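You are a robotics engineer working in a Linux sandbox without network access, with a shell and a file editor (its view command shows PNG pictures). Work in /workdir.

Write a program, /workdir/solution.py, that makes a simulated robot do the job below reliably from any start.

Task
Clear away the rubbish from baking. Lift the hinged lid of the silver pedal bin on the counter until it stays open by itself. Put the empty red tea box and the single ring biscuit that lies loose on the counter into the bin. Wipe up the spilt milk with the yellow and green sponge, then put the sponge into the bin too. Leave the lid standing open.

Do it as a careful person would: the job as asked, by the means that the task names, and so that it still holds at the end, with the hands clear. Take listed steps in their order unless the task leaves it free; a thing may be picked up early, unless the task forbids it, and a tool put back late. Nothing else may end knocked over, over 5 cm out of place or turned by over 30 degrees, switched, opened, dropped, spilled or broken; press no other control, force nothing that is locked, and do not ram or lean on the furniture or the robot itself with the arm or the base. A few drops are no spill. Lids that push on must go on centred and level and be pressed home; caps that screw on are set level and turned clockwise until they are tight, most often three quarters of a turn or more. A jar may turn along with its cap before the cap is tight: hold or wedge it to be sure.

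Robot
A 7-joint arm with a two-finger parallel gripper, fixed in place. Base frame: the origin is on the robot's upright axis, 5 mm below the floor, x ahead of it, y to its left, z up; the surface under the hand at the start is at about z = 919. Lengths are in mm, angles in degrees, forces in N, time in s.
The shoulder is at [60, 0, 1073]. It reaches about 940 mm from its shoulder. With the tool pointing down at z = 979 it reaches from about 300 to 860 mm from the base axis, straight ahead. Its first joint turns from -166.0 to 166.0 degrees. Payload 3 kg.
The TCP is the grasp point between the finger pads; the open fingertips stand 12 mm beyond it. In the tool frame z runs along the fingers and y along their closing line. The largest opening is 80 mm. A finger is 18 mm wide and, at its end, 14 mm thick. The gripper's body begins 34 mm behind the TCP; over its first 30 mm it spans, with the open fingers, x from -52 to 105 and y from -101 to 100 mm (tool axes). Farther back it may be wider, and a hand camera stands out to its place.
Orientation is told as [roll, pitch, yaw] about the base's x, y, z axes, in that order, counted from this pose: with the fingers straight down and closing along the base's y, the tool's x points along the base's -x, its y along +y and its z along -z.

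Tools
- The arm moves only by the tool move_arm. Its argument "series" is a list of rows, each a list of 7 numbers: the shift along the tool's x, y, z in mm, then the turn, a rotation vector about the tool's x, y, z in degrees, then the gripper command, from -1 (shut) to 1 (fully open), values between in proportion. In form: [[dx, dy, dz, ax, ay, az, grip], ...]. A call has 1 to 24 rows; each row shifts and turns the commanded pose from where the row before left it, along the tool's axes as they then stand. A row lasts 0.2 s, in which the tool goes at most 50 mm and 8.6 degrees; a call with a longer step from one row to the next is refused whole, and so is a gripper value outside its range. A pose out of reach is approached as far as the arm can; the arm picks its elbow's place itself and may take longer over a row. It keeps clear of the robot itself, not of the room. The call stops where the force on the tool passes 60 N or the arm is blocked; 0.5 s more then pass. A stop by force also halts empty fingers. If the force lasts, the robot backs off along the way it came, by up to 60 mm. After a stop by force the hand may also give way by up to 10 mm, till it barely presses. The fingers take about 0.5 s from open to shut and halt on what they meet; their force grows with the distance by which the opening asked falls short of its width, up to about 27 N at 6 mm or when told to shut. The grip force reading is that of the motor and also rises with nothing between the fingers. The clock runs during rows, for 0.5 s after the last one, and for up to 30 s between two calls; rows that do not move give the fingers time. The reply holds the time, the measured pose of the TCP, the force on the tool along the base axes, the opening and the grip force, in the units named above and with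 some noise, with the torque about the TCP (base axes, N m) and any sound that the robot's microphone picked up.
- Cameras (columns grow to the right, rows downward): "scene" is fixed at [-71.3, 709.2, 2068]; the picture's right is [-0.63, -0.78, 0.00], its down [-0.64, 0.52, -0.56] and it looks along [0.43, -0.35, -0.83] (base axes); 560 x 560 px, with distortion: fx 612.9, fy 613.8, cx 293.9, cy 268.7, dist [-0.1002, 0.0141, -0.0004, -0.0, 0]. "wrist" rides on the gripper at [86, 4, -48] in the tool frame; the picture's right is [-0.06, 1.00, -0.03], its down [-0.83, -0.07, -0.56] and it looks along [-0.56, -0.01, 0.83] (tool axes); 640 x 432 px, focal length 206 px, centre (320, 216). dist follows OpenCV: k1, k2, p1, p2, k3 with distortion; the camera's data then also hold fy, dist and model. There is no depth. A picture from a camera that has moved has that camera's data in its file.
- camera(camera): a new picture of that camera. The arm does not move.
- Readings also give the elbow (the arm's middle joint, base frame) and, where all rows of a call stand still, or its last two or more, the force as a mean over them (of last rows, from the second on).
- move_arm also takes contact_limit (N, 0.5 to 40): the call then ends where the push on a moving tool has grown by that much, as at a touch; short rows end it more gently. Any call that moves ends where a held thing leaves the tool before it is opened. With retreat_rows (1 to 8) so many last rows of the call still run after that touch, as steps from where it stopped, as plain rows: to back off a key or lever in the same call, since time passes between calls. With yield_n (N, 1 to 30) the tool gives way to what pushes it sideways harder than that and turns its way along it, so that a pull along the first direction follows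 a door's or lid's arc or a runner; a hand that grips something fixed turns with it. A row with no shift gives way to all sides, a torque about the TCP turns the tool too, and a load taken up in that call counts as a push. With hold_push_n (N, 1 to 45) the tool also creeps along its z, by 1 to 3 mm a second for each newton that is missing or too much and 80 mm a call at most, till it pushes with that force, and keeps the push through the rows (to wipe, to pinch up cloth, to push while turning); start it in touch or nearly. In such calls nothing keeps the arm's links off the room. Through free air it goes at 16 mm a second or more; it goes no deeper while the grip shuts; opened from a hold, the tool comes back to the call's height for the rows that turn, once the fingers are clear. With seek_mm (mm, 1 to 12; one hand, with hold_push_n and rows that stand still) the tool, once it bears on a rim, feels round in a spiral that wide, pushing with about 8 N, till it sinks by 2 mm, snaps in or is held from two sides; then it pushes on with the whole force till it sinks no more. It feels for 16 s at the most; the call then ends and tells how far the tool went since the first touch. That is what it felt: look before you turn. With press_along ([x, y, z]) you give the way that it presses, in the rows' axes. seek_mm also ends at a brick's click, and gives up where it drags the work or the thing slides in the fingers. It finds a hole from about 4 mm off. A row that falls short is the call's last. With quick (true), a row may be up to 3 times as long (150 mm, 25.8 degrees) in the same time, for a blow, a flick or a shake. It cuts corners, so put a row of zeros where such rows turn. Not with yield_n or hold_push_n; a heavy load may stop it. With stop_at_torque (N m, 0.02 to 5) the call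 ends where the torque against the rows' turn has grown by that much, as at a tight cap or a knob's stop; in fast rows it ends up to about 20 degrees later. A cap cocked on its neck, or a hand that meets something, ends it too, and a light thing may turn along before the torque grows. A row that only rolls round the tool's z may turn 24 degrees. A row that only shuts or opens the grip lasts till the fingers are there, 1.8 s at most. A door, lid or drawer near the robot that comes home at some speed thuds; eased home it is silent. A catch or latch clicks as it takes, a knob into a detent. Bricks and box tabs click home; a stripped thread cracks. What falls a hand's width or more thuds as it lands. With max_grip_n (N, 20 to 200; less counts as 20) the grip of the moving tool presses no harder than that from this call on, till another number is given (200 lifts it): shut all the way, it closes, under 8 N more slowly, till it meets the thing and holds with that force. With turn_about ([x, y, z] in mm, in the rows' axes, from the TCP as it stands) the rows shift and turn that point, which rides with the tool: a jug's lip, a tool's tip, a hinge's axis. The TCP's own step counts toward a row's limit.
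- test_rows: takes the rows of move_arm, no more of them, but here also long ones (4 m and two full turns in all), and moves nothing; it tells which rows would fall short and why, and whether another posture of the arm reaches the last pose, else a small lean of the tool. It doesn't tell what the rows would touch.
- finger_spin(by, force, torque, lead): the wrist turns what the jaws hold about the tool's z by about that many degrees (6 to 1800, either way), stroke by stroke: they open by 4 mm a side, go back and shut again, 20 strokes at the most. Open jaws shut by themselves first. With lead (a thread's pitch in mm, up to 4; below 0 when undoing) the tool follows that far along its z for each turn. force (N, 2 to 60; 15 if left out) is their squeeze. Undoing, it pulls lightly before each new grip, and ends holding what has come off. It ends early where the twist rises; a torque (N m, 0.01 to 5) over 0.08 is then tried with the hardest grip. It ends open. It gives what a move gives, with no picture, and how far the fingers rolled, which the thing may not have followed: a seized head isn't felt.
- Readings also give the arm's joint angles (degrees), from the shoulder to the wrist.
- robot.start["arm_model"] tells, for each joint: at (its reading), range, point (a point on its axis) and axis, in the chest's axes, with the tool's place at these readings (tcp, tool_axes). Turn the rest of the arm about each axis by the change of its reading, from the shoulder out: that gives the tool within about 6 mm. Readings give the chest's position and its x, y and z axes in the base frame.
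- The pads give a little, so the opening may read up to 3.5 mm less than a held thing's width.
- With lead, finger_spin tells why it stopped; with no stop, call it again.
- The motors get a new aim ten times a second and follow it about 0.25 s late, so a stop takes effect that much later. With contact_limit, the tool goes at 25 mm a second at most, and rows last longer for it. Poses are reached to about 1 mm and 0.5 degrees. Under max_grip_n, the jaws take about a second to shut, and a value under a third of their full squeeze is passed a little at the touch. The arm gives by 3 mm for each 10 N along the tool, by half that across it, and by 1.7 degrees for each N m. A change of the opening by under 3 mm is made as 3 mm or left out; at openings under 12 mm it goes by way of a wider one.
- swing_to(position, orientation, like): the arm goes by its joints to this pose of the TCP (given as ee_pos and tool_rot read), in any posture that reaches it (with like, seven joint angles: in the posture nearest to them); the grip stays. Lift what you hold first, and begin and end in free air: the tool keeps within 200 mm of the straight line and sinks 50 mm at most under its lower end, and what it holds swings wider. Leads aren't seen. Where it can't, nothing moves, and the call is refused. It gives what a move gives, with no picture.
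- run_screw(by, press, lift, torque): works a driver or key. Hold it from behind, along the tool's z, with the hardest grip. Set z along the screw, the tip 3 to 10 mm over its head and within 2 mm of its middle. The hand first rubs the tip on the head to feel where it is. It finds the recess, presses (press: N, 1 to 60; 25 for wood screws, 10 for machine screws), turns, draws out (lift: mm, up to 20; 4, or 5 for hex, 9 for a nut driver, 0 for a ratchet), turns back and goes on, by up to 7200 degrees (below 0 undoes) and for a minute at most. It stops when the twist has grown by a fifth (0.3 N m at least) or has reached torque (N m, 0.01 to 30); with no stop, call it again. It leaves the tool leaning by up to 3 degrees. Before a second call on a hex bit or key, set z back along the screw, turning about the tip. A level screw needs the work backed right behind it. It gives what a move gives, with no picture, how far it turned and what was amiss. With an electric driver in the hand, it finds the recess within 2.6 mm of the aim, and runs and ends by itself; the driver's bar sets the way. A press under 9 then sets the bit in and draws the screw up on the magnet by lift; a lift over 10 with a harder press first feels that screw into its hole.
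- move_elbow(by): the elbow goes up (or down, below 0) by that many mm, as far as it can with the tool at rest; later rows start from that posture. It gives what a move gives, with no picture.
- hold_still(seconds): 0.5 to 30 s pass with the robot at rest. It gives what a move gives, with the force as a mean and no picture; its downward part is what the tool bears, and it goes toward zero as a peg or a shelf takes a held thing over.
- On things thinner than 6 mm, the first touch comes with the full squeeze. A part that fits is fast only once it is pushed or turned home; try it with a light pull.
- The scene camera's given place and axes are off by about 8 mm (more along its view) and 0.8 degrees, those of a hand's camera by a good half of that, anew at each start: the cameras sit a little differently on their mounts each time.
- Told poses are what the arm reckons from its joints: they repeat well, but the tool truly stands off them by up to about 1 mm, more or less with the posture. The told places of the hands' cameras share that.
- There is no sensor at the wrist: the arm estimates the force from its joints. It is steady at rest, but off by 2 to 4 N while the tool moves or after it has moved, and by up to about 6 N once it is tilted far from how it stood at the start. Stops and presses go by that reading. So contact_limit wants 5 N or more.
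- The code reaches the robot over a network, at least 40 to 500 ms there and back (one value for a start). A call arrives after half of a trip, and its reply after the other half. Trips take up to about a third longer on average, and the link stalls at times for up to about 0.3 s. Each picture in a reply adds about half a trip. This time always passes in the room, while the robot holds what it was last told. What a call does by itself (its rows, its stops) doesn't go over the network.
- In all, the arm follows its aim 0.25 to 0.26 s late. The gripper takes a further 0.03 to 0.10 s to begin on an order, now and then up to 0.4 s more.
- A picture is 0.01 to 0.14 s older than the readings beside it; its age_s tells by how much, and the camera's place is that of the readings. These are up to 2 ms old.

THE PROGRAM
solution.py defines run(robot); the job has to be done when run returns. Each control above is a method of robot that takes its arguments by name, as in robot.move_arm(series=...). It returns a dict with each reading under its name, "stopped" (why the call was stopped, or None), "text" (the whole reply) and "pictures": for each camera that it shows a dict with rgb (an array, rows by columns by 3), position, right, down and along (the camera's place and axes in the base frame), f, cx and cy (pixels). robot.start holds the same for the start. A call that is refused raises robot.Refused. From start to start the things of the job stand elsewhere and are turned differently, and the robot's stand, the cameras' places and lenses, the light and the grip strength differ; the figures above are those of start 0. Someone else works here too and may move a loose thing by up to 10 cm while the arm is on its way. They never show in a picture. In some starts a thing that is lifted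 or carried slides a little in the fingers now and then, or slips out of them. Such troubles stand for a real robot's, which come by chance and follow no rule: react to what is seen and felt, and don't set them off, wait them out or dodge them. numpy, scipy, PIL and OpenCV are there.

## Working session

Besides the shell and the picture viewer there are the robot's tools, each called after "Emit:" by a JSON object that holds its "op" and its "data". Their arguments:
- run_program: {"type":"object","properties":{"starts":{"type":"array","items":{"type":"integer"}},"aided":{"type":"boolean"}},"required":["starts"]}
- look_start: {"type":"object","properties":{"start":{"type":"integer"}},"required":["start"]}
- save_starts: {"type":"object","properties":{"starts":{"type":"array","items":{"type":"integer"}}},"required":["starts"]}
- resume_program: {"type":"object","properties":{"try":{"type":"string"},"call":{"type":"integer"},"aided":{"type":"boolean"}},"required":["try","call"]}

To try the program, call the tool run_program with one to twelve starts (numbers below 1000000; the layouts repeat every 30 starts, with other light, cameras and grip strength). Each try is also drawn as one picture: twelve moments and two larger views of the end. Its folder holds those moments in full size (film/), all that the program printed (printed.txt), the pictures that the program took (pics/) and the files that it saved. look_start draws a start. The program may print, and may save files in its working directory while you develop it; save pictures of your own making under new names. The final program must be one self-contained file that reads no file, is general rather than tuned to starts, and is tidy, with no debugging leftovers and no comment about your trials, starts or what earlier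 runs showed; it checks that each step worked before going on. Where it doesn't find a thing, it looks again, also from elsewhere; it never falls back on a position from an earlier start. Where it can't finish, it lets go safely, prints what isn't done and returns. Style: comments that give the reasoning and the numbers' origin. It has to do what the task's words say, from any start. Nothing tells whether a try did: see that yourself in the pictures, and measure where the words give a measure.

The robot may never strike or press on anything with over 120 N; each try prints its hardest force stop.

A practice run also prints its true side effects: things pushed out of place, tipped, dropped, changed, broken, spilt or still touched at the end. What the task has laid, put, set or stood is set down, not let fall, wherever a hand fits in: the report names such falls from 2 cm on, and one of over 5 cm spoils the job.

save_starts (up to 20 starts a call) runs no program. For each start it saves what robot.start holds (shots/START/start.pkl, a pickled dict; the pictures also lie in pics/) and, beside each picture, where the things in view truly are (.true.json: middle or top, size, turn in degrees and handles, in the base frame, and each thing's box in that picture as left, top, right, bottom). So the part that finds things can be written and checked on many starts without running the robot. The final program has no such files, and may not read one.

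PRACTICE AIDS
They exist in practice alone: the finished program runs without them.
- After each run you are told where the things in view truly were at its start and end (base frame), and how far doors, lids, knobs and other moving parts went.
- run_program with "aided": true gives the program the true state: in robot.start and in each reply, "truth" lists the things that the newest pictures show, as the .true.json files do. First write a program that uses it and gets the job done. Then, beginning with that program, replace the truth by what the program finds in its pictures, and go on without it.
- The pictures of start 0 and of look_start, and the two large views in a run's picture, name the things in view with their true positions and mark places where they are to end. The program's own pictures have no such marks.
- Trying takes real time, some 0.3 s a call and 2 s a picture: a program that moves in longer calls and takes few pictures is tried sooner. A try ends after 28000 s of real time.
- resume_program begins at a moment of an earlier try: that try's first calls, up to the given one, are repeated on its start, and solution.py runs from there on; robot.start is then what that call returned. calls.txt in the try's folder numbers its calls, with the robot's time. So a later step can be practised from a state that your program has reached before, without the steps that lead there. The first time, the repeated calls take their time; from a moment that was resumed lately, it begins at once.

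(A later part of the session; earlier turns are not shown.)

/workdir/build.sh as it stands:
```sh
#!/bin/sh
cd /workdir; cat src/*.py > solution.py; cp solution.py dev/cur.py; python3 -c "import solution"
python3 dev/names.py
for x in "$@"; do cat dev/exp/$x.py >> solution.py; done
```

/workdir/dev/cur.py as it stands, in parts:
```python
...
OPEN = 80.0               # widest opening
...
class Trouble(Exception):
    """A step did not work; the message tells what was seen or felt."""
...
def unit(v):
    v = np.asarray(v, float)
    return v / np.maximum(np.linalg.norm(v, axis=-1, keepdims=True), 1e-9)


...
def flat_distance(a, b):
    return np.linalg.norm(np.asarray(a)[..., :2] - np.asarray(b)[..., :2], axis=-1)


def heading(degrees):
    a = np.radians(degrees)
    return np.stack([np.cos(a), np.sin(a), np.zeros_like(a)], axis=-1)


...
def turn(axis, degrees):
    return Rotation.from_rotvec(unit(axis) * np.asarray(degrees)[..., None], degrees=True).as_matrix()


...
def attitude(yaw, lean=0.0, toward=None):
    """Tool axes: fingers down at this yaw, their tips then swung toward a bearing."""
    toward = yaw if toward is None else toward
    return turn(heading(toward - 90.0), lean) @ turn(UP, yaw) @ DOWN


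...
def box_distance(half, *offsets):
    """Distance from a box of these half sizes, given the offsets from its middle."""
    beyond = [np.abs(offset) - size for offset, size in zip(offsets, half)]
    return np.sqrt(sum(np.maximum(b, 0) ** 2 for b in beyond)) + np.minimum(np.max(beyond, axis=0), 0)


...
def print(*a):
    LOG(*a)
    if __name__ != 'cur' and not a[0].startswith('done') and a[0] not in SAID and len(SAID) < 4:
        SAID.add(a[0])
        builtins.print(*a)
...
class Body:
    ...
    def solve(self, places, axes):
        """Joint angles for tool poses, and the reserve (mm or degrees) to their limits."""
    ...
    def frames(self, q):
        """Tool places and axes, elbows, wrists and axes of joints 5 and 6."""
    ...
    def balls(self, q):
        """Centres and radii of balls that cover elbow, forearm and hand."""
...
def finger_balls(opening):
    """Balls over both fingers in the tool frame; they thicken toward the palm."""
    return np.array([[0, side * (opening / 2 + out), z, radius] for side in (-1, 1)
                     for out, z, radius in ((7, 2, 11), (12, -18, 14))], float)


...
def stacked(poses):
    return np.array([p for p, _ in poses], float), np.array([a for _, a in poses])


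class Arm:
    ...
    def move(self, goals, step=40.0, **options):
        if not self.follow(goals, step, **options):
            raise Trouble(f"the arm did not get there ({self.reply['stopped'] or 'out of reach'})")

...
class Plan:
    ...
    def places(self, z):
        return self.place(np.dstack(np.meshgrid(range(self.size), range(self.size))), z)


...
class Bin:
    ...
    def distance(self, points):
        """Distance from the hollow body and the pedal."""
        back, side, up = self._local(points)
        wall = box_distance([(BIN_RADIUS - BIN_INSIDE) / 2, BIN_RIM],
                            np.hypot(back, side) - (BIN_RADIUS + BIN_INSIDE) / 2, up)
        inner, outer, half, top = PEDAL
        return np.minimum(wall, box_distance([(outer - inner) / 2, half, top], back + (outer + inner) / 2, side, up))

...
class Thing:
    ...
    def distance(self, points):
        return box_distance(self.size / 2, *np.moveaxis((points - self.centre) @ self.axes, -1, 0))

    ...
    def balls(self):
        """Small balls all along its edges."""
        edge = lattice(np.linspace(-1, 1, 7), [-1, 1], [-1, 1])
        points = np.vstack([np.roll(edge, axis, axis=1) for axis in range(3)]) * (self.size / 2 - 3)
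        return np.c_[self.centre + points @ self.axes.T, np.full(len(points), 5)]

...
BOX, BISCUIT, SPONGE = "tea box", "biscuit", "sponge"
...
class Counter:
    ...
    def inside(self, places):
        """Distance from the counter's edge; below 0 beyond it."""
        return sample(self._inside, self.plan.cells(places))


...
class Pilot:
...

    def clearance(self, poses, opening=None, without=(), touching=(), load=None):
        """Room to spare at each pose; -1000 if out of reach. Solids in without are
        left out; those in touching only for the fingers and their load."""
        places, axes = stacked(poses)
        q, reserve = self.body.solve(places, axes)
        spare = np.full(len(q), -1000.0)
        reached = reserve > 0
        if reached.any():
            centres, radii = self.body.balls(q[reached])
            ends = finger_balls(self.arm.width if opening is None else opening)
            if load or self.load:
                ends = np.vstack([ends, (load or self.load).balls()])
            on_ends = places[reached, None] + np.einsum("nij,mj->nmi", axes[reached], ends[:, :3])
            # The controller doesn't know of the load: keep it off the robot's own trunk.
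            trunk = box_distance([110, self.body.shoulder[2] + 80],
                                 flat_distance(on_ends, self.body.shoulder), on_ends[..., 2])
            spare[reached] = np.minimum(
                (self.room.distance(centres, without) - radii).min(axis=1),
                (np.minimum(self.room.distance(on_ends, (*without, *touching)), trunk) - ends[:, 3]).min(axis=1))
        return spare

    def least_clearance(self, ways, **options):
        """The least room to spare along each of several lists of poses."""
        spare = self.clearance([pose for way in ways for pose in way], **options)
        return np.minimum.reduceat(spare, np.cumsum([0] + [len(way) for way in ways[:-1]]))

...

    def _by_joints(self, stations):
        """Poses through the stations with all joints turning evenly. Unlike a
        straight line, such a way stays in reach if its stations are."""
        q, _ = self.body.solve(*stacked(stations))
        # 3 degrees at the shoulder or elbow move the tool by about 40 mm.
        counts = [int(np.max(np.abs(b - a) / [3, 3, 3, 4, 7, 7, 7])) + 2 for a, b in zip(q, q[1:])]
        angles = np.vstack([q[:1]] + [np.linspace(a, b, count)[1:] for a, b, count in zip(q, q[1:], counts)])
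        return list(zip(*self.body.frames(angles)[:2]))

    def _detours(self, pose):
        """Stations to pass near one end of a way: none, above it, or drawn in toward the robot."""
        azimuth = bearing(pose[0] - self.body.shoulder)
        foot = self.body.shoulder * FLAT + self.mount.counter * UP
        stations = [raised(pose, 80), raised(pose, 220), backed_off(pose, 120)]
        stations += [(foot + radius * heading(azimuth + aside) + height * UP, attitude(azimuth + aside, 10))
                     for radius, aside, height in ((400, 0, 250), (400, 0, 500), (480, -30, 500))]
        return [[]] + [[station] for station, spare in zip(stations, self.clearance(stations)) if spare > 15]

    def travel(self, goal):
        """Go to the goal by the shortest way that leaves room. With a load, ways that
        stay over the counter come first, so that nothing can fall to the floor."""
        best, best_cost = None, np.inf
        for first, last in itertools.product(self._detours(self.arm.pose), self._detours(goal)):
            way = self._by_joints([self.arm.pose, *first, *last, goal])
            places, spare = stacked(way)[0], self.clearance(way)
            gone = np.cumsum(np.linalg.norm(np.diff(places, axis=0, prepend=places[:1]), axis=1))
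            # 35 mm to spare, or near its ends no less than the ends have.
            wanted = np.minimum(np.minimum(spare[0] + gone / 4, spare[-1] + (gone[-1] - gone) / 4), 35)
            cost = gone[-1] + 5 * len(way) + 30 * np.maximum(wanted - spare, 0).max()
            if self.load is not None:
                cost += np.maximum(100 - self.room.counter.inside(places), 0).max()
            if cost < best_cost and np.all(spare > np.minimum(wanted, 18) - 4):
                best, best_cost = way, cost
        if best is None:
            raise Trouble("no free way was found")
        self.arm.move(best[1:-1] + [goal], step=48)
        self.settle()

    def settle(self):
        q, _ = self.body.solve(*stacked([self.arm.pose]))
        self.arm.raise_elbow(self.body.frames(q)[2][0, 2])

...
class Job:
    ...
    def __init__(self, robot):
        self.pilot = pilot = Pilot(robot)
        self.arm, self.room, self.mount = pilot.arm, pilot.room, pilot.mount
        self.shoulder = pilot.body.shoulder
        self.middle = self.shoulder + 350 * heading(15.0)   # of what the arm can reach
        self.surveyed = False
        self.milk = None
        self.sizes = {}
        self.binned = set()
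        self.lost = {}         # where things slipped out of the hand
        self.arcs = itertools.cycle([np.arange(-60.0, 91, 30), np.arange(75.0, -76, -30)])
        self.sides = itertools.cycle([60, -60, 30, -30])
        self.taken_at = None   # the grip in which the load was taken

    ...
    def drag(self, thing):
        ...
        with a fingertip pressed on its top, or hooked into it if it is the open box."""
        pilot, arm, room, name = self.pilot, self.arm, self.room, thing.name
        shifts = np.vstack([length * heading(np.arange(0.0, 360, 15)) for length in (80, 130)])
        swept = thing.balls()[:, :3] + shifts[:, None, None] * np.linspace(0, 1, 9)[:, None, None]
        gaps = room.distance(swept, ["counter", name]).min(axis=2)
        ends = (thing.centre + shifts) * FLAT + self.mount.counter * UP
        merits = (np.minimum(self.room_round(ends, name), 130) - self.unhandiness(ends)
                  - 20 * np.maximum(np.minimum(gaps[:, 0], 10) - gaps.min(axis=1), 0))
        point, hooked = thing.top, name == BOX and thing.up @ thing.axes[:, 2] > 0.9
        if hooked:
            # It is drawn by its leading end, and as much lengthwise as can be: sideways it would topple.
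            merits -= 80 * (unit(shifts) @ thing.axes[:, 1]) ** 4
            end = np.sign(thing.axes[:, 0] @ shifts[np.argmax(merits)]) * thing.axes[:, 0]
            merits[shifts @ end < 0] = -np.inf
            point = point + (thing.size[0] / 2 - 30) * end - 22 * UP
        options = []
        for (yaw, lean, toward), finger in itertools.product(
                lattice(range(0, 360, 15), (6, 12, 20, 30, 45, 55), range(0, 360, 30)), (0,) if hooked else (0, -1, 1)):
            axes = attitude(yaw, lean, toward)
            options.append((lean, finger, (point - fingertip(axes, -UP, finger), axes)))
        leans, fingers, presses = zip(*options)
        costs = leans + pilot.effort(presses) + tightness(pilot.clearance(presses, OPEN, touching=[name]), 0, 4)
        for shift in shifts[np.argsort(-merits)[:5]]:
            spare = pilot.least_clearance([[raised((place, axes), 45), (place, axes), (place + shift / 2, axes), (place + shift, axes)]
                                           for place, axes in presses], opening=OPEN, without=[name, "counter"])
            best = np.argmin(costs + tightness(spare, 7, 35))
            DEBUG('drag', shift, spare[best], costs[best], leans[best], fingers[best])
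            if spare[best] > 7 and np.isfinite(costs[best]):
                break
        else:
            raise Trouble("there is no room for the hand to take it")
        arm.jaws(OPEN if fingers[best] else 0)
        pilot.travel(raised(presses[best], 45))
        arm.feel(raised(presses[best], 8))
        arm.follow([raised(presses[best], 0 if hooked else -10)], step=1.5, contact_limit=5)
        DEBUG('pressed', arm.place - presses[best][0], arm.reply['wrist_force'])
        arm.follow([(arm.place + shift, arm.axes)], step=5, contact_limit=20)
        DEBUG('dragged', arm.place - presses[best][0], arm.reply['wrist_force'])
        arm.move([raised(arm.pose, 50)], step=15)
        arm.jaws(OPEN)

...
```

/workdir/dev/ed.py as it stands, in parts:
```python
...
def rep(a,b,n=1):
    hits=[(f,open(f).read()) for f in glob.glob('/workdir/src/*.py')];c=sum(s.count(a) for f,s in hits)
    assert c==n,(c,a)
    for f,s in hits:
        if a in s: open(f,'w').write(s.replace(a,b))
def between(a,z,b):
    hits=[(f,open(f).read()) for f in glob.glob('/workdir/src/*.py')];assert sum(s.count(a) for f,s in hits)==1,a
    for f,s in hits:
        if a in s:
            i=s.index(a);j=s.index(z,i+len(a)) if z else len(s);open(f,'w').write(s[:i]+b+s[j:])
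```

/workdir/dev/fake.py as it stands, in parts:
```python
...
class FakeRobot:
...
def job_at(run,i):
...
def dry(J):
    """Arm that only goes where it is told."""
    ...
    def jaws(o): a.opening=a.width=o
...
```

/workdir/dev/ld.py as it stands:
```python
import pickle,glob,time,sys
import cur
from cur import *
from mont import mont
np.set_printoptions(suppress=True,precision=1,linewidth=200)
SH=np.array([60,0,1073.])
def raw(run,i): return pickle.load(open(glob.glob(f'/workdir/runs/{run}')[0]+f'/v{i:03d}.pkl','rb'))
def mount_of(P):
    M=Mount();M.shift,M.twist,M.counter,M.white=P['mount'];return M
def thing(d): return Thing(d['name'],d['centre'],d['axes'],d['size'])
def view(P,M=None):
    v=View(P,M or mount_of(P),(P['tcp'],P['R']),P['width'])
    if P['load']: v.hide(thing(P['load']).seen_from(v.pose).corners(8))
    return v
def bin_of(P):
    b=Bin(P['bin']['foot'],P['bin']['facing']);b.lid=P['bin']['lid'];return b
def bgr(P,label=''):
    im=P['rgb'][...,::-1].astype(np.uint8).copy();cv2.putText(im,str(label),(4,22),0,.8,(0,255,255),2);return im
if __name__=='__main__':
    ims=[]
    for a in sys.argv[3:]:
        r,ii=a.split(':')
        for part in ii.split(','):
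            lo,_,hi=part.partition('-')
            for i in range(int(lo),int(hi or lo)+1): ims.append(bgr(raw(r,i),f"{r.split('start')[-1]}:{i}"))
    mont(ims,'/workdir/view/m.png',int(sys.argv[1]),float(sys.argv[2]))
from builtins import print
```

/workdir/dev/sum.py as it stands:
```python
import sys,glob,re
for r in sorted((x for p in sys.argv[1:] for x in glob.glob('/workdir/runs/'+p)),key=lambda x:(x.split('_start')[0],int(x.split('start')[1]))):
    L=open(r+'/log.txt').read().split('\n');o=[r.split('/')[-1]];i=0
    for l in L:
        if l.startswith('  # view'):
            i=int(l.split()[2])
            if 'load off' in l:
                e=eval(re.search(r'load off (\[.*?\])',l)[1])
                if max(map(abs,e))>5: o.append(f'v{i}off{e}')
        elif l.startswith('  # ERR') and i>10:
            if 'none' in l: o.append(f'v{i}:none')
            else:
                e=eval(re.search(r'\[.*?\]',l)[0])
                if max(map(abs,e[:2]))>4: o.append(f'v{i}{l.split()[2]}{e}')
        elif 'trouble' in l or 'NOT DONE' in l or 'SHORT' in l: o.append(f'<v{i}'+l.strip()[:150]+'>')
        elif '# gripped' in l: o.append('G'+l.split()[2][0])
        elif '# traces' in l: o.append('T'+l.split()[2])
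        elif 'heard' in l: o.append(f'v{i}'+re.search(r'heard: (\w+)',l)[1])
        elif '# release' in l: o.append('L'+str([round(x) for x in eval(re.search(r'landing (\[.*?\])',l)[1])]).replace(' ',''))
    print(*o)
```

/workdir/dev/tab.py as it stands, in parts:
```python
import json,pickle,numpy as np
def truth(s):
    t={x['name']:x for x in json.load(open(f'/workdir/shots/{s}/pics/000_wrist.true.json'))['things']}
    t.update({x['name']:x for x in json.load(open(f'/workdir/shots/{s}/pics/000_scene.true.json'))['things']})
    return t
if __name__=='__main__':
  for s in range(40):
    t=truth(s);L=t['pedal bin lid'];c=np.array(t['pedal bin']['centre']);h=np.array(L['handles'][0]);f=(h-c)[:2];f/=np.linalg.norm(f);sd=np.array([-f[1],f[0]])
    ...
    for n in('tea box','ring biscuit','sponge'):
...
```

```bash
cd /workdir && python3 dev/sum.py '041*'; grep -n "INJECT\|plan \|ERR\|trouble\|done\|gripped\|traces" runs/041_start69/log.txt | cut -c1-170 | tail -70
```

```text
041_start69 Gt Gt L[0,0,24] <v17trouble: injected drop> Gt L[0,0,24] v21off[1.3, 0.2, 9.2] v22off[2.5, -0.5, 10.1] v23off[2.2, 0.4, 10.1] v25tea[0.51, 7.29, 7.33] Gb L[-1,1,180] v32biscuit[0.02, -4.5, 7.7] Gs v34thud <v34trouble: injected drop> Gs T0.0 L[0,-2,193]
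9:  # ERR tea box [1.18, 1.8, -0.22] [-1.0, -0.7, -2.03] 2 0
11:  # ERR sponge [0.13, 0.11, 1.59]  2 None
13:  # ERR biscuit [0.4, -1.0, 2.2] [-8.5, -8.5, -0.19] 2 0
22:  # ERR tea box [1.09, 2.35, 0.03] [-1.0, -0.7, -1.54] 2 0
24:  # ERR sponge [-0.01, 0.48, 1.4]  2 None
26:  # ERR biscuit [0.4, -1.0, 2.29] [-8.0, -8.0, -0.02] 2 0
30:  # ERR bin [-0.48, 0.5, 0.3] 0.05
34:  # ERR bin [-0.48, 0.5, 0.3] 0.05
40:  # ERR bin [-0.73, -0.38, 0.3] -0.45
41:done: open the lid
44:  # ERR tea box [-1.41, 2.85, -0.09] [-1.73, -1.05, -1.78] 2 0
45:  # plan -232.84 [60.0, 30.0] [659.6, 90.25, 1047.56] hover 6.0 25.05 0
48:  # ERR tea box [1.6, 0.54, 0.23] [0.18, -0.15, -1.14] 2 0
50:  # ERR tea box [-0.9, 1.54, -0.29] [-2.91, -1.6, -2.17] 2 0
51:  # gripped tea box 68.4 18.9 68.4 [-0.12, 0.15, -1.02]
57:  # ERR tea box [0.79, 1.33, 0.21] [-0.41, -0.42, -0.9] 0 90
60:  # ERR tea box [1.29, 0.33, -0.08] [-1.0, -0.7, -0.9] 0 90
62:  # ERR tea box [0.79, 0.83, 0.21] [-0.41, -0.42, -0.82] 0 90
63:  # gripped tea box 68.4 19.1 69.58 [-0.07, -0.61, -0.19]
66:  # INJECT drop tea box 2 [645.0, 129.7, 225.5] [3.47]
67:  trouble: injected drop
70:  # ERR tea box [0.04, 0.28, 0.69] [-0.12, -0.28, -0.74] 0 90
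73:  # ERR tea box [1.04, 0.28, 0.47] [-0.56, -0.49, -0.82] 0 90
76:  # ERR tea box [2.57, -1.11, 0.79] [-0.12, -0.28, -0.82] 0 90
78:  # ERR tea box [2.57, -0.61, 0.72] [-0.26, -0.35, -0.9] 0 90
79:  # gripped tea box 68.0 19.3 69.65 [-0.12, -0.35, 0.26]
84:  # ERR bin [0.77, -2.0, 0.3] -0.45
90:  # ERR tea box [0.51, 7.29, 7.33] [0.03, -0.21, -1.22] 0 90
91:done: put the tea box into the bin
95:  # ERR biscuit [-0.1, -0.5, 2.46] [-7.0, -7.0, 0.32] 2 0
98:  # ERR biscuit [-1.6, -0.5, 2.29] [-8.0, -8.0, -0.02] 2 0
100:  # ERR biscuit [-1.1, -0.5, 2.2] [-8.5, -8.5, -0.19] 2 0
101:  # gripped biscuit 45.0 18.5 46.5 [-0.1, 0.1, -0.6]
106:  # ERR bin [0.4, -2.25, 0.3] -0.45
112:  # ERR biscuit [0.02, -4.5, 7.7] [-11.0, -11.0, -1.04] 2 0
113:done: put the biscuit into the bin
117:  # ERR sponge [-0.51, 2.48, 1.41]  2 None
120:  # ERR sponge [-0.2, 0.92, 1.36]  2 None
122:  # ERR sponge [-0.18, 1.4, 1.41]  2 None
123:  # gripped sponge 26.6 14.4 61.27 [0.48, 0.3, -0.31]
125:  # INJECT drop sponge [419.0, 166.8, 252.1]
127:  trouble: injected drop
130:  # ERR sponge [-2.27, -0.28, 1.41]  2 None
133:  # ERR sponge [-1.65, 0.24, 1.41]  2 None
136:  # ERR sponge [-1.65, -0.76, 1.33]  2 None
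138:  # ERR sponge [-1.65, 0.24, 1.36]  2 None
139:  # gripped sponge 27.4 14.6 61.83 [-0.05, -0.04, 0.24]
146:  # traces 0.0 -0.79 1.0 1.0
147:done: wipe up the milk
153:  # ERR bin [-0.48, -2.0, 0.3] -2.45
159:  # ERR sponge [1.77, -2.99, 10.23]  2 None
160:done: put the sponge into the bin
166:  # ERR bin [-0.1, -0.25, 0.3] -0.45
167:done: leave the lid standing open
```

Emit:
{"op": "run_program", "data": {"starts": [73,75,71,72], "aided": true}}

```text
start 73: the program ran to its end; ended at 330 s after 149 calls; force stops 0; side effects: sponge was dropped, not set down; sponge was laid on the spill, not wiped over it; sponge was let fall 15 cm into its place; picture: runs/042_start73/film.png
truly, at the start (base frame, mm): pedal bin lid middle [453.0, 468.0, 1270.0], turned to -0.0 degrees (shut 0.0, open 94.0); ring biscuit middle [457.0, 229.0, 913.0], turned -139.0 degrees; pedal bin middle [454.0, 468.0, 1079.0], turned -55.0 degrees; tea box middle [681.0, 124.0, 946.0], turned 21.0 degrees; sponge middle [742.0, -15.0, 923.0]
truly, at the end (base frame, mm): pedal bin lid middle [568.0, 549.0, 1382.0], turned to 90.1 degrees (shut 0.0, open 94.0); pedal bin middle [454.0, 468.0, 1079.0], turned -55.0 degrees; sponge middle [674.0, 82.0, 923.0]; small prep bowl middle [790.0, 336.0, 952.0], turned -101.0 degrees; glass mixing bowl middle [791.0, 341.0, 957.0], turned -101.0 degrees; deep prep bowl middle [790.0, 335.0, 947.0], turned -101.0 degrees
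truly, parts that move: pedal bin lid turns from 0 (shut) to 94 (open) degrees: -0 at the start, -0 to 90.1 on the way, 90.1 at the end; pedal turns from 0 (shut) to 6 (open) degrees: -0 at the start, -0 to -0 on the way, -0 at the end; kitchen scale tare button slides from 0 (shut) to 2 (open) mm: -0 at the start, -0 to -0 on the way, -0 at the end; dial turns from 0 (shut) to 355 (open) degrees: -0 at the start, -0 to -0 on the way, -0 at the end
  trouble: injected drop
  trouble: no free way was found
NOT DONE: wipe up the milk: no free way was found
NOT DONE: put the sponge into the bin: no free way was found

start 75: the program ran to its end; ended at 577 s after 249 calls; force stops 0; side effects: none; picture: runs/042_start75/film.png
truly, at the start (base frame, mm): pedal bin lid middle [289.0, 603.0, 1272.0], turned to -0.0 degrees (shut 0.0, open 94.0); ring biscuit middle [467.0, 380.0, 916.0], turned -147.0 degrees; pedal bin middle [290.0, 604.0, 1081.0], turned -52.0 degrees; tea box middle [515.0, 261.0, 947.0], turned 172.0 degrees; sponge middle [555.0, 105.0, 925.0]
truly, at the end (base frame, mm): pedal bin lid middle [399.0, 688.0, 1384.0], turned to 89.3 degrees (shut 0.0, open 94.0); pedal bin middle [290.0, 604.0, 1081.0], turned -52.0 degrees; tea box middle [282.0, 610.0, 1008.0], turned -148.0 degrees; sponge middle [291.0, 600.0, 1112.0]
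truly, parts that move: pedal bin lid turns from 0 (shut) to 94 (open) degrees: -0 at the start, -0 to 89.3 on the way, 89.3 at the end; pedal turns from 0 (shut) to 6 (open) degrees: -0 at the start, -0 to -0 on the way, -0 at the end; kitchen scale tare button slides from 0 (shut) to 2 (open) mm: -0 at the start, -0 to -0 on the way, -0 at the end
  trouble: injected drop

start 71: the program ran to its end; ended at 430 s after 178 calls; force stops 0; side effects: none; picture: runs/042_start71/film.png
truly, at the start (base frame, mm): pedal bin lid middle [375.0, 509.0, 1284.0], turned to -0.0 degrees (shut 0.0, open 94.0); ring biscuit middle [291.0, 298.0, 927.0], turned -10.0 degrees; pedal bin middle [375.0, 510.0, 1093.0], turned -35.0 degrees; tea box middle [706.0, -11.0, 960.0], turned -20.0 degrees; sponge middle [566.0, 274.0, 937.0]
truly, at the end (base frame, mm): pedal bin lid middle [456.0, 639.0, 1394.0], turned to 94.0 degrees (shut 0.0, open 94.0); pedal bin middle [373.0, 516.0, 1093.0], turned -34.0 degrees; sponge middle [375.0, 519.0, 1114.0]
truly, parts that move: pedal bin lid turns from 0 (shut) to 94 (open) degrees: -0 at the start, -0 to 94 on the way, 94 at the end; pedal turns from 0 (shut) to 6 (open) degrees: -0 at the start, -0 to -0 on the way, -0 at the end; spice drawer slides from 0 (shut) to 380 (open) mm: 0 at the start, 0 to 0 on the way, 0 at the end; kitchen scale tare button slides from 0 (shut) to 2 (open) mm: -0 at the start, -0 to -0 on the way, -0 at the end
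  trouble: injected drop

start 72: the program ran to its end; ended at 568 s after 226 calls; force stops 0; side effects: none; picture: runs/042_start72/film.png
truly, at the start (base frame, mm): pedal bin lid middle [75.0, 639.0, 1273.0], turned to -0.0 degrees (shut 0.0, open 94.0); ring biscuit middle [121.0, 445.0, 916.0], turned -105.0 degrees; pedal bin middle [76.0, 640.0, 1082.0], turned -24.0 degrees; tea box middle [714.0, 426.0, 950.0], turned 20.0 degrees; sponge middle [555.0, 454.0, 926.0]
truly, at the end (base frame, mm): pedal bin lid middle [131.0, 767.0, 1385.0], turned to 90.1 degrees (shut 0.0, open 94.0); pedal bin middle [76.0, 640.0, 1082.0], turned -24.0 degrees; sponge middle [81.0, 640.0, 1102.0]
truly, parts that move: pedal bin lid turns from 0 (shut) to 94 (open) degrees: -0 at the start, -0 to 90.1 on the way, 90.1 at the end; pedal turns from 0 (shut) to 6 (open) degrees: -0 at the start, -0 to -0 on the way, -0 at the end; spice drawer slides from 0 (shut) to 380 (open) mm: 0 at the start, 0 to 0 on the way, 0 at the end; kitchen scale tare button slides from 0 (shut) to 2 (open) mm: -0 at the start, -0 to -0 on the way, -0 at the end; napkin drawer slides from 0 (shut) to 380 (open) mm: 0 at the start, 0 to 0 on the way, 0 at the end; dial turns from 0 (shut) to 355 (open) degrees: 0 at the start, 0 to 0 on the way, 0 at the end
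  trouble: injected drop
```

```bash
cd /workdir && python3 dev/sum.py '042*'; echo; sed -n '/done: put the biscuit/,$p' runs/042_start73/log.txt | cut -c1-200 | head -50; echo; grep -n "ERR bin\|!\|done" runs/042_start71/log.txt | cut -c1-220
```

```text
042_start71 Gt Gt L[0,0,24] <v17trouble: injected drop> v18tea[-5.1, 1.26, 13.13] Gt Gt L[0,0,24] v28tea[2.22, 11.79, 7.03] Gb L[2,10,173] Gs v37thud <v37trouble: injected drop> Gs T0.0 L[0,7,185] v48sponge[-0.51, -4.07, 8.76]
042_start72 v14tea[-1.39, 4.67, 1.62] Gt Gt L[0,0,24] <v17trouble: injected drop> Gt Gt L[0,0,24] v30tea[-8.11, 3.76, 9.7] Gb L[-2,3,172] <v32trouble: injected drop> v33biscuit[26.64, 23.91, 3.15] v34biscuit[27.14, 23.91, 3.15] v35biscuit[27.64, 24.91, 2.9] v35biscuit[27.14, 23.91, 3.07] Gb Gb L[-2,3,172] v44biscuit[4.78, -0.75, 10.53] Gs v47thud <v47trouble: injected drop> Gs T0.0 L[4,0,187] v58sponge[-1.96, -4.16, 13.26]
042_start73 Gt Gt L[0,0,24] <v17trouble: injected drop> Gt L[0,0,24] v25tea[-12.19, 9.11, 11.06] Gb L[2,-6,166] Gs <v34trouble: injected drop> <v34trouble: no free way was found> <v34trouble: no free way was found> <v34trouble: no free way was found> <v34trouble: no free way was found> <v34trouble: no free way was found> <v34trouble: no free way was found> <v34trouble: no free way was found> <v34NOT DONE: wipe up the milk: no free way was found> <v34trouble: no free way was found> <v34trouble: no free way was found> <v34trouble: no free way was found> <v34trouble: no free way was found> <v34trouble: no free way was found> <v34trouble: no free way was found> <v34trouble: no free way was found> <v34trouble: no free way was found> <v34NOT DONE: put the sponge into the bin: no free way was found> <v34trouble: no free way was found> <v34trouble: no free way was found> <v34trouble: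 no free way was found> <v34trouble: no free way was found> <v34trouble: no free way was found> <v34trouble: no free way was found> <v34trouble: no free way was found> <v34trouble: no free way was found> <v34NOT DONE: leave the lid standing open: no free way was found>
042_start75 v14tea[0.75, -5.51, 1.06] Gt Gt L[0,0,24] <v17trouble: injected drop> v28tea[-4.33, 3.37, 0.45] Gt Gt L[0,0,24] v36tea[-3.46, 6.36, 6.51] Gb L[5,-2,178] v39bin[-4.12, -1.73, 0.75] v43biscuit[-1.12, -4.6, 6.97] Gs v45thud <v45trouble: injected drop> Gs T0.0 L[4,-6,195] v52bin[-4.75, -1.1, 0.75] v56sponge[-3.14, -5.78, 9.57]

done: put the biscuit into the bin
  # time 280.9 46.99
  # view 33 284.0 [-0.4, 28.4, -1.0, 58.9, 0.7, 96.1, 0.0]
  # sponge 1.19 [1.19, 0.33, 0.43] [0.0, 0.0, 1.0]
  # ERR sponge [-2.83, 0.16, 0.28]  2 None
  # view 34 287.4 [-2.9, 26.3, 1.9, 92.2, -1.3, 61.1, -24.3]
  # sponge 1.17 [1.17, 0.0, 0.0] [0.0, 0.0, 1.0]
  # ERR sponge [-1.92, -0.64, 0.27]  2 None
  # sponge 1.17 [1.17, 0.0, 0.0] [0.0, 0.0, 1.0]
  # ERR sponge [-2.33, -0.34, 0.27]  2 None
  # gripped sponge 27.8 13.9 60.56 [0.03, 0.04, 1.03]
  # strokes 2.03 27.3 8 107.93
  # INJECT drop sponge [739.6, -15.2, 183.77]
  trouble: injected drop
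  trouble: no free way was found
  trouble: no free way was found
  trouble: no free way was found
  trouble: no free way was found
  trouble: no free way was found
  trouble: no free way was found
  trouble: no free way was found
NOT DONE: wipe up the milk: no free way was found
  # time 312.3 48.7
  trouble: no free way was found
  trouble: no free way was found
  trouble: no free way was found
  trouble: no free way was found
  trouble: no free way was found
  trouble: no free way was found
  trouble: no free way was found
  trouble: no free way was found
NOT DONE: put the sponge into the bin: no free way was found
  # time 321.2 49.19
  trouble: no free way was found
  trouble: no free way was found
  trouble: no free way was found
  trouble: no free way was found
  trouble: no free way was found
  trouble: no free way was found
  trouble: no free way was found
  trouble: no free way was found
NOT DONE: leave the lid standing open: no free way was found
  # time 330.2 49.88

30:  # ERR bin [-0.1, 0.95, 0.48] 0.73
34:  # ERR bin [-0.1, -0.3, 0.48] 0.16
40:  # ERR bin [-0.48, -0.55, 0.48] -0.27
41:done: open the lid
52:  ! 150.4 [663.6, 40.7, 1049.5] 65.5 ['stopped in row 7: the force on the tool changed by as much as was asked; the commanded pose now lies on the ro']
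81:  ! 212.0 [596.6, 84.7, 1048.5] 66.2 ['stopped in row 8: the force on the tool changed by as much as was asked; the commanded pose now lies on the ro']
97:  # ERR bin [-0.1, -0.3, 0.48] 0.23
104:done: put the tea box into the bin
119:  # ERR bin [-1.35, -0.92, 0.48] 0.73
126:done: put the biscuit into the bin
138:  ! 338.4 [562.0, 268.8, 1118.2] 25.2 ['the forearm leant on something, up to 10 N']
140:  ! 339.8 [561.2, 270.2, 1118.0] 79.9 ['the forearm leant on something, up to 14 N', 'heard: thud']
142:  ! 340.9 [561.2, 270.2, 1118.1] 79.9 ['the forearm leant on something, up to 8 N']
143:  ! 341.9 [561.2, 270.2, 1118.1] 79.9 ['the forearm leant on something, up to 8 N']
144:  ! 345.7 [563.1, 277.0, 1215.5] 79.9 ['the forearm leant on something, up to 8 N']
164:done: wipe up the milk
170:  # ERR bin [-1.23, -1.3, 0.48] 0.73
177:done: put the sponge into the bin
183:  # ERR bin [0.02, 0.08, 0.48] -0.77
184:done: leave the lid standing open
```

View /workdir/runs/042_start73/film.png

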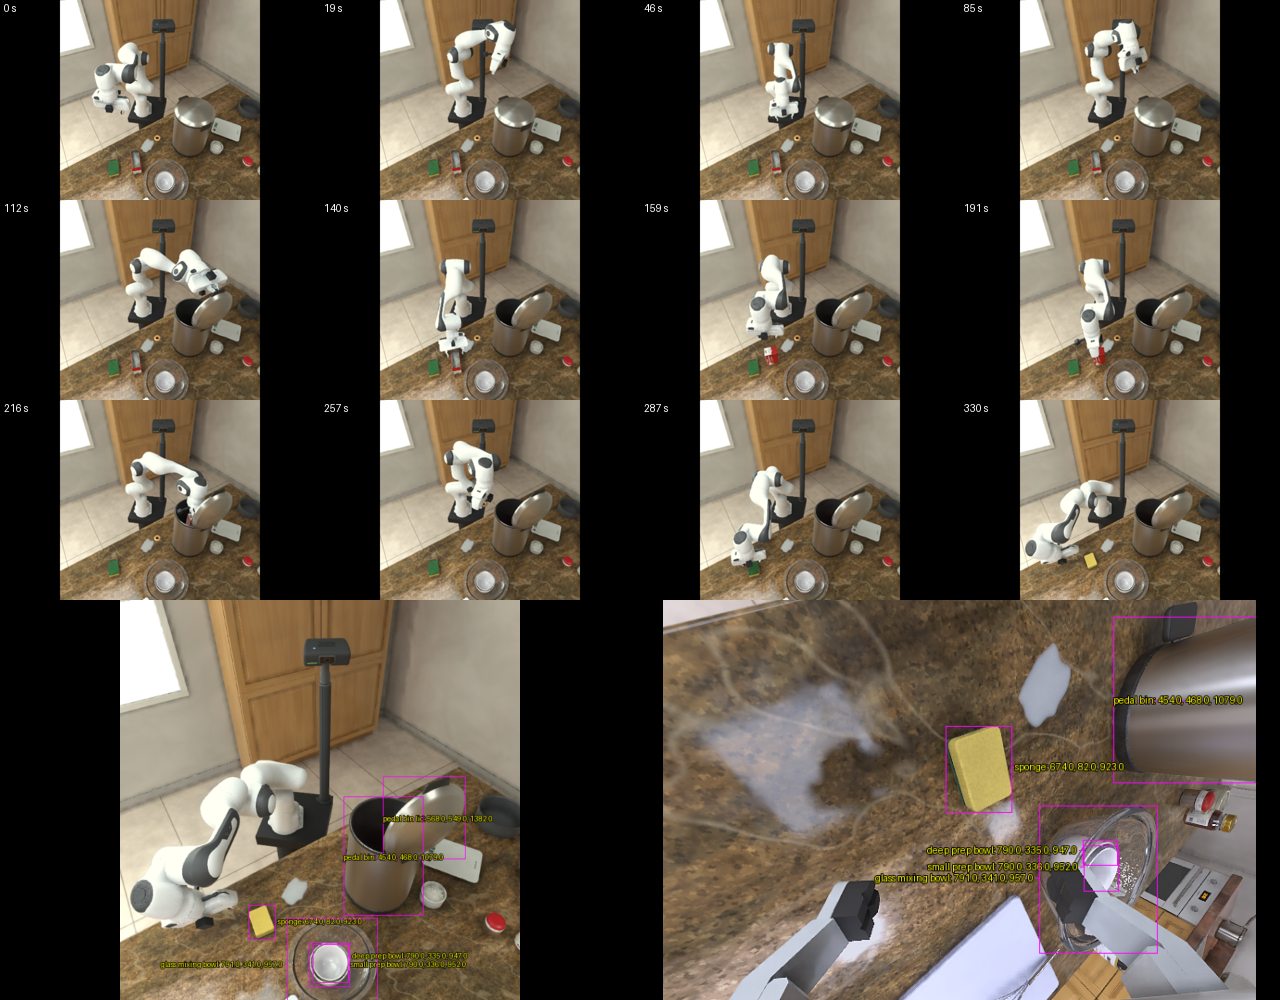

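```bash
cd /workdir && tail -22 runs/042_start73/calls.txt | head -8 | cut -c1-260; for s in 71 72 75; do echo == $s; sed -n '/INJECT drop sponge/,/done: wipe/p' runs/042_start$s/log.txt | grep "# sponge\|gripped\|wiped\|traces\|touch\|plan" | cut -c1-160; done; echo; sed -n '/INJECT drop tea/,/done: put the tea/p' runs/042_start75/log.txt | grep -v "view" | cut -c1-170; cat dev/fake.py | head -80
```

```text
128 306.8 s move_arm
129 307.9 s move_arm
130 309.0 s move_arm
131 310.1 s move_arm
132 311.2 s move_arm
133 312.3 s move_arm
134 313.4 s move_arm
135 314.5 s move_arm
== 71
  # sponge 0.54 [0.54, 0.2, 0.26] [-0.0, -0.0, 1.0]
  # sponge 0.68 [0.68, 0.23, 0.32] [-0.0, -0.0, 1.0]
  # sponge 0.75 [0.75, 0.0, 0.0] [-0.0, -0.0, 1.0]
  # sponge 0.69 [0.69, 0.0, 0.0] [-0.0, -0.0, 1.0]
  # gripped sponge 28.1 13.2 61.16 [-0.04, -0.1, -0.25]
  # touch [-0.12, 0.59, 0.75] [-1.1, -0.9, 0.5]
  # wiped [-0.61, -0.44, -2.25] [-1.9, 2.1, 4.4] 24.8
  # traces 0.0 -0.55 1.0 1.0
== 72
  # sponge 1.08 [1.08, 0.37, 0.38] [0.0, 0.0, 1.0]
  # sponge 1.15 [1.15, 0.26, 0.34] [0.0, 0.0, 1.0]
  # sponge 1.08 [1.08, 0.0, 0.0] [0.0, 0.0, 1.0]
  # sponge 1.11 [1.11, 0.0, 0.0] [0.0, 0.0, 1.0]
  # gripped sponge 26.0 15.0 60.7 [-0.15, 0.23, 0.09]
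  # touch [-0.23, -0.43, 0.59] [0.6, 0.4, 2.3]
  # wiped [0.21, -0.58, -1.61] [0.0, -1.1, 3.7] 24.8
  # traces 0.0 -0.49 1.0 1.0
== 75
  # sponge 0.66 [0.66, 0.57, 0.41] [-0.0, -0.0, 1.0]
  # sponge 0.79 [0.79, 0.54, 0.41] [-0.0, -0.0, 1.0]
  # sponge 0.88 [0.88, 0.0, 0.0] [-0.0, -0.0, 1.0]
  # sponge 0.8 [0.8, 0.0, 0.0] [-0.0, -0.0, 1.0]
  # gripped sponge 28.3 13.3 61.22 [0.13, -0.11, 0.15]
  # touch [0.69, -0.16, 0.65] [-1.3, -0.2, 3.2]
  # wiped [-0.86, 0.59, -1.45] [-1.8, 1.9, 4.8] 24.8
  # traces 0.0 -0.75 1.0 1.0

  # INJECT drop tea box 8 [446.5, 359.6, 404.25] [18.61]
  trouble: injected drop
  # tea box 0.72 [0.39, 0.72, 0.24] [0.0, 0.0, 1.0]
  # ERR tea box [-3.11, 2.76, 0.95] [-0.66, -0.59, -1.06] 1 90
  # tea box 0.87 [0.44, 0.87, 0.19] [0.0, 0.0, 1.0]
  # ERR tea box [-1.43, 1.64, 0.88] [-0.95, -0.73, -0.91] 1 90
  # roll inf [60.0]
  # drag [69.28, -40.0, 0.0] 44.97 7.87 6.0 1
  ! 193.0 [610.3, 281.9, 991.3] 79.8 ['stopped in row 7: the force on the tool changed by as much as was asked; the commanded pose now lies on the ro']
  # pressed [-0.38, -0.01, 1.44] [-1.8, -0.5, 2.9]
  # dragged [69.12, -40.31, 1.84] [-1.3, -0.8, 1.8]
  # tea box 0.97 [0.59, 0.97, 0.22] [0.0, 0.0, 1.0]
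  # ERR tea box [-2.43, 1.64, 0.6] [-2.14, -1.3, -1.29] 1 90
  # roll inf [60.0]
  # drag [69.28, -40.0, 0.0] 48.21 8.47 6.0 1
  ! 213.8 [585.0, 237.1, 993.4] 79.8 ['stopped in row 8: the force on the tool changed by as much as was asked; the commanded pose now lies on the ro']
  # pressed [0.09, -0.6, 1.62] [-1.2, -1.6, 4.9]
  # dragged [69.59, -39.7, 1.42] [-2.1, 1.1, 1.7]
  # tea box 0.97 [0.57, 0.97, 0.23] [0.0, -0.01, 1.0]
  # ERR tea box [-2.93, 2.14, 1.06] [-3.18, -1.79, -1.29] 1 90
  # roll inf [60.0]
  # drag [69.28, -40.0, 0.0] 48.4 8.5 6.0 1
  ! 233.1 [587.2, 237.4, 993.3] 79.8 ['stopped in row 7: the force on the tool changed by as much as was asked; the commanded pose now lies on the ro']
  # pressed [0.79, 0.51, 1.31] [-2.2, 0.7, 3.0]
  # dragged [69.29, -38.99, 1.21] [-3.5, 0.4, 1.0]
  # tea box 0.97 [0.57, 0.97, 0.22] [-0.01, -0.01, 1.0]
  # ERR tea box [-3.4, 2.52, 1.16] [-2.14, -1.3, -1.59] 1 90
  # roll inf [60.0]
  # drag [69.28, -40.0, 0.0] 48.96 8.5 6.0 1
  ! 252.5 [587.0, 236.1, 993.3] 79.8 ['stopped in row 8: the force on the tool changed by as much as was asked; the commanded pose now lies on the ro']
  # pressed [0.36, -0.17, 0.96] [-0.3, -0.1, 3.8]
  # dragged [68.66, -39.27, 0.76] [-1.3, -1.1, 1.0]
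  # tea box 0.96 [0.58, 0.96, 0.24] [0.0, -0.01, 1.0]
  # ERR tea box [-2.83, 3.0, 0.99] [-3.48, -1.93, -1.06] 1 90
  # roll inf [60.0]
  # drag [69.28, -40.0, 0.0] 48.06 8.48 6.0 1
  ! 272.0 [588.1, 236.6, 993.5] 79.8 ['stopped in row 8: the force on the tool changed by as much as was asked; the commanded pose now lies on the ro']
  # pressed [0.59, -0.15, 1.65] [0.1, -0.2, 3.9]
  # dragged [69.39, -39.25, 0.25] [-2.9, -0.4, 1.2]
  # tea box 0.85 [0.56, 0.85, 0.23] [-0.01, -0.01, 1.0]
  # ERR tea box [-3.42, 2.28, 0.98] [-3.04, -1.72, -1.29] 1 90
  # tea box 0.79 [0.4, 0.79, 0.0] [0.01, 0.0, 1.0]
  # ERR tea box [-2.42, 3.28, 1.11] [-2.74, -1.58, -0.91] 1 90
  # roll 227.58 [36.0]
  ! 307.2 [567.5, 243.4, 997.8] 0.0 ['stopped in row 7: the force on the tool changed by as much as was asked; the commanded pose now lies on the ro']
  # tea box 0.75 [0.63, 0.0, 0.31] [0.01, 0.1, 0.99]
  # ERR tea box [-3.44, 1.4, 8.56] [-2.14, -1.3, -1.51] 2 0
  # tea box 0.73 [0.73, 0.0, 0.0] [0.0, 0.0, 1.0]
  # ERR tea box [-0.83, -0.13, 0.49] [-1.1, -0.8, -1.51] 2 0
  # plan -156.98 [0.0, 90.0] [546.09, 237.0, 1043.65] hover 48.0 16.0 2
  # tea box 0.72 [0.72, 0.0, 0.0] [0.0, 0.0, 1.0]
  # ERR tea box [-4.33, 3.37, 0.45] [-1.4, -0.95, -1.59] 2 0
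  # tea box 0.72 [0.72, 0.0, 0.0] [0.0, 0.0, 1.0]
  # ERR tea box [-1.33, -0.13, 0.79] [-0.66, -0.59, -0.91] 2 0
  # gripped tea box 69.3 21.2 70.41 [-0.04, 0.35, -0.14]
  ! 349.7 [544.7, 236.8, 1047.3] 69.3 ['stopped in row 3: the force on the tool changed by as much as was asked; the commanded pose now lies on the ro']
  # down [-0.29, -0.43, 3.19]
  # tea box 0.69 [0.3, 0.27, 0.69] [-0.01, 0.0, 1.0]
  # ERR tea box [-2.25, 1.2, 0.62] [-0.95, -0.73, -0.91] 0 90
  # tea box 0.9 [0.0, 0.0, 0.9] [-0.01, 0.01, 1.0]
  # ERR tea box [-0.75, 1.2, 0.83] [-1.1, -0.8, -0.53] 0 90
  # tea box 0.76 [0.0, 0.0, 0.76] [-0.01, 0.0, 1.0]
  # ERR tea box [-0.97, 1.54, 0.7] [-0.95, -0.73, -0.68] 0 90
  # gripped tea box 69.6 16.8 70.27 [-0.62, 0.12, -0.03]
  # release [3.03, -1.08, 199.0, 75.0, 0.0, 0.0] landing [0.0, 0.0, 24.0] -63.32
  # way in 7.08 23.7 7.19 [30.0, 30.0, 0.0, 0.0]
  # bin [286.5, 602.9] 0.44 0.4
  # ERR bin [-3.5, -1.1, 0.75] -0.37
  # tea box 0.66 [0.38, 0.34, 0.63] [0.03, -0.12, 0.99]
  # ERR tea box [-3.46, 6.36, 6.51] [-0.36, -0.45, -1.14] 0 90
done: put the tea box into the bin
from ld import *
from tab import truth
class FakeRobot:
    def __init__(s,n): s.start=pickle.load(open(f'/workdir/shots/{n}/start.pkl','rb'))
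def job_of(n):
    J=Job(FakeRobot(n));T=truth(n);t=T['pedal bin'];J.mount.counter=z0=t['foot_top_z'][0]
    L=T['pedal bin lid'];J.room.bin=Bin(np.array([*t['centre'][:2],z0]),float(bearing(np.array(L['pivot'])-L['handles'][0])))
    b=T['tea box'];J.room.things[BOX]=Thing(BOX,np.array(b['centre']),turn(UP,b['yaw']),np.array(b['size']))
    b=T['ring biscuit'];J.room.things[BISCUIT]=Thing(BISCUIT,np.array([*b['centre'][:2],z0+8.]),np.eye(3),np.array([48,48,16.]))
    b=T['sponge'];J.room.things[SPONGE]=Thing(SPONGE,np.array([*b['centre'][:2],z0+16.]),np.eye(3),np.array([90,60,32.]))
    return J
def job_at(run,i):
    n=int(run.split('start')[1]);J=Job(FakeRobot(n%30));P=raw(run,i);m=J.mount;m.shift,m.twist,m.counter,m.white=P['mount']
    J.room.bin=bin_of(P);J.room.things={k:thing(v) for k,v in P['things'].items()}
    V=[J.past_bin(view(raw(run,k),m)) for k in range(1,11)];J.views=V
    J.room.counter=Counter(V,J.shoulder+350*heading(15.),J.room.things.values())
    for l in open(glob.glob(f'/workdir/runs/{run}')[0]+'/log.txt'):
        if l.startswith("  # bowl"): J.room.bowl=np.array(eval(l[l.index('['):l.index(']')+1]))
    J.milk=find_milk([J.of_counter(v) for v in V],J.room,J.shoulder)
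    a=J.arm;a.place,a.axes=a.pose=P['tcp'],P['R'];a.width=P['width'];J.pilot.load=P['load'] and thing(P['load']);J.sizes={k:v.size for k,v in J.room.things.items()}
    cur.TRUTH.update(P['truth'])
    return J,P
import io,contextlib
def quiet(f,*a,**k):
    with contextlib.redirect_stdout(io.StringIO()): return f(*a,**k)
BALLS=['elbow']+[f'limb{i}' for i in range(10)]+['palm']*18+['palm2']*28+['flange']*4+['plug','backbox','stalk','camera']
def limits(J,pose,without=()):
    q,r=J.pilot.body.solve(*stacked([pose]));c,rad=J.pilot.body.balls(q);o=[q[0].round().tolist(),round(r[0])]
    names=['counter','bin','lid','bowl',*J.room.things]
    for s in names:
        if s in without: continue
        d=J.room.distance(c[0],[x for x in names if x!=s])-rad
        if d.min()<40: o.append(f'{s}:{BALLS[d.argmin()]}:{d.min():.0f}')
    return o
def dry(J):
    """Arm that only goes where it is told."""
    a=J.arm
    def follow(goals,step=40,**o):
        a.place,a.axes=a.pose=goals[-1]; return True
    a.follow=follow
    def jaws(o): a.opening=a.width=o
    a.jaws=jaws; a.raise_elbow=lambda h:None
```

```bash
cd /workdir/dev && cat ed.py && cat > /tmp/e1.py <<'EOF'
from ed import *
between('''    def clearance(self, poses, opening=None''','''    def least_clearance''','''    def clearance(self, poses, **options):
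        """Room to spare at each pose; -1000 if it is out of reach."""
        q, reserve = self.body.solve(*stacked(poses))
        spare = np.full(len(q), -1000.0)
        if (reserve > 0).any():
            spare[reserve > 0] = self._spare(q[reserve > 0], **options)
        return spare

    def _spare(self, q, opening=None, without=(), touching=(), load=None):
        """Room to spare at rows of joint angles. Solids in without are left out;
        those in touching only for the fingers and their load."""
        places, axes, *_ = self.body.frames(q)
        centres, radii = self.body.balls(q)
        ends = finger_balls(self.arm.width if opening is None else opening)
        if load or self.load:
            ends = np.vstack([ends, (load or self.load).balls()])
        on_ends = places[:, None] + np.einsum("nij,mj->nmi", axes, ends[:, :3])
        # The controller doesn't know of the load: keep it off the robot's own trunk.
        trunk = box_distance([110, self.body.shoulder[2] + 80],
                             flat_distance(on_ends, self.body.shoulder), on_ends[..., 2])
        return np.minimum(
            (self.room.distance(centres, without) - radii).min(axis=1),
            (np.minimum(self.room.distance(on_ends, (*without, *touching)), trunk) - ends[:, 3]).min(axis=1))

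''')
rep('pilot.clearance(presses, OPEN, touching=[name])','pilot.clearance(presses, opening=OPEN, touching=[name])')
between('''    def _by_joints''','''    def _detours''','''    def _by_joints(self, stations):
        """Joint angles that turn evenly from station to station. Unlike a straight
        line, such a way stays in reach if its stations are."""
        q, _ = self.body.solve(*stacked(stations))
        # 3 degrees at the shoulder or elbow move the tool by about 40 mm.
        counts = [int(np.max(np.abs(b - a) / [3, 3, 3, 4, 7, 7, 7])) + 2 for a, b in zip(q, q[1:])]
        return np.vstack([q[:1]] + [np.linspace(a, b, count)[1:] for a, b, count in zip(q, q[1:], counts)])

''')
between('''        best, best_cost = None, np.inf
        for first, last in itertools.product(self._detours''','''        self.settle()''','''        if self.clearance([goal])[0] < 0:
            raise Trouble("the place to go to is not free or not in reach")
        best, best_cost = None, np.inf
        for first, last in itertools.product(self._detours(self.arm.pose), self._detours(goal)):
            angles = self._by_joints([self.arm.pose, *first, *last, goal])
            (places, axes, *_), spare = self.body.frames(angles), self._spare(angles)
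            gone = np.cumsum(np.linalg.norm(np.diff(places, axis=0, prepend=places[:1]), axis=1))
            # 35 mm to spare, or near its ends no less than the ends have.
            wanted = np.minimum(np.minimum(spare[0] + gone / 4, spare[-1] + (gone[-1] - gone) / 4), 35)
            cost = gone[-1] + 5 * len(angles) + 30 * np.maximum(wanted - spare, 0).max()
            if self.load is not None:
                cost += np.maximum(100 - self.room.counter.inside(places), 0).max()
            if cost < best_cost and np.all(spare > np.minimum(wanted, 18) - 4):
                best, best_cost = list(zip(places, axes)), cost
        if best is None:
            raise Trouble("no free way was found")
        self.arm.move(best[1:-1] + [goal], step=48)
''')
rep('''        point, hooked = thing.top, name == BOX''','''        for place, tried in self.drags:
            if flat_distance(place, thing.centre) < 20:   # it is still there, so that way it does not go
                merits -= 100 * (unit(shifts) @ unit(tried) > 0.8)
        point, hooked = thing.top, name == BOX''')
rep('''        arm.jaws(OPEN if fingers[best] else 0)
''','''        self.drags.append((thing.centre, shift))
        arm.jaws(OPEN if fingers[best] else 0)
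''')
rep('''        self.arcs = itertools''','''        self.drags = []        # from where things were drawn, and which way
        self.arcs = itertools''')
EOF
PYTHONPATH=. python3 /tmp/e1.py && cd .. && ./build.sh && cd dev && cat > t32.py <<'EOF'
from fake import *
J,P=job_at('042_start73',34);dry(J);b=J.pilot.body
# frames(solve(pose)) must give the pose back
rng=np.random.default_rng(0)
poses=[(np.array([*(rng.uniform(300,850)*heading(rng.uniform(-60,100))[:2]),rng.uniform(930,1450)]),attitude(rng.uniform(0,360),rng.uniform(0,90),rng.uniform(0,360))) for _ in range(4000)]
q,r=b.solve(*stacked(poses));p,a=b.frames(q)[:2];ok=r>0
e=np.linalg.norm(p-stacked(poses)[0],axis=1)[ok];print(ok.sum(),np.percentile(e,[50,90,99,100]),np.abs(a-stacked(poses)[1])[ok].max())
n=0
for h in range(0,360,30):
    J.arm.place,J.arm.axes=J.arm.pose=(np.array([739.6,-15.2,J.mount.counter+183.8]),turn(heading(float(h)),28)@P['R'])
    q,r=b.solve(*stacked([J.arm.pose]))
    try: J.pilot.travel((np.array([560,100,1200.]),attitude(10.,0.))); res='ok'
    except Trouble as t: res=t
    print(h,q.round()[0],r.round(1),res)
EOF
python3 t32.py 2>&1 | tail -14
```

```text
import glob
def rep(a,b,n=1):
    hits=[(f,open(f).read()) for f in glob.glob('/workdir/src/*.py')];c=sum(s.count(a) for f,s in hits)
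    assert c==n,(c,a)
    for f,s in hits:
        if a in s: open(f,'w').write(s.replace(a,b))
def between(a,z,b):
    hits=[(f,open(f).read()) for f in glob.glob('/workdir/src/*.py')];assert sum(s.count(a) for f,s in hits)==1,a
    for f,s in hits:
        if a in s:
            i=s.index(a);j=s.index(z,i+len(a)) if z else len(s);open(f,'w').write(s[:i]+b+s[j:])
  # milk [529.55, 164.97, 906.03] 7875.0 1.11 -0.43 0.14
2471 [0.  0.  0.  1.7] 0.001968975701960446
0 [ -9.  25.  -0.  83.  28.  78. -40.] [65.7] ok
30 [ -8.  37.  -0.  61.  22.  99. -32.] [26.] ok
60 [ -5.  56.  -0.  27.  13. 122. -25.] [-11.6] ok
90 [ -1.  56.  -0.  27.  -1. 125. -25.] [-25.] ok
120 [  3.  56.   0.  27. -15. 121. -25.] [-9.] ok
150 [  6.  36.   0.  63. -23.  97. -18.] [30.] ok
180 [  6.  25.   0.  84. -29.  76.  -9.] [64.2] ok
210 [  4.  16.   0.  99. -31.  55.  -4.] [43.5] ok
240 [  1.  11.   0. 109. -24.  37.  -7.] [25.1] ok
270 [ -1.  10.  -0. 113.   1.  29. -26.] [16.8] ok
300 [ -3.  12.  -0. 108.  24.  38. -43.] [26.2] ok
330 [ -7.  17.  -0.  98.  31.  57. -45.] [45.] ok
```

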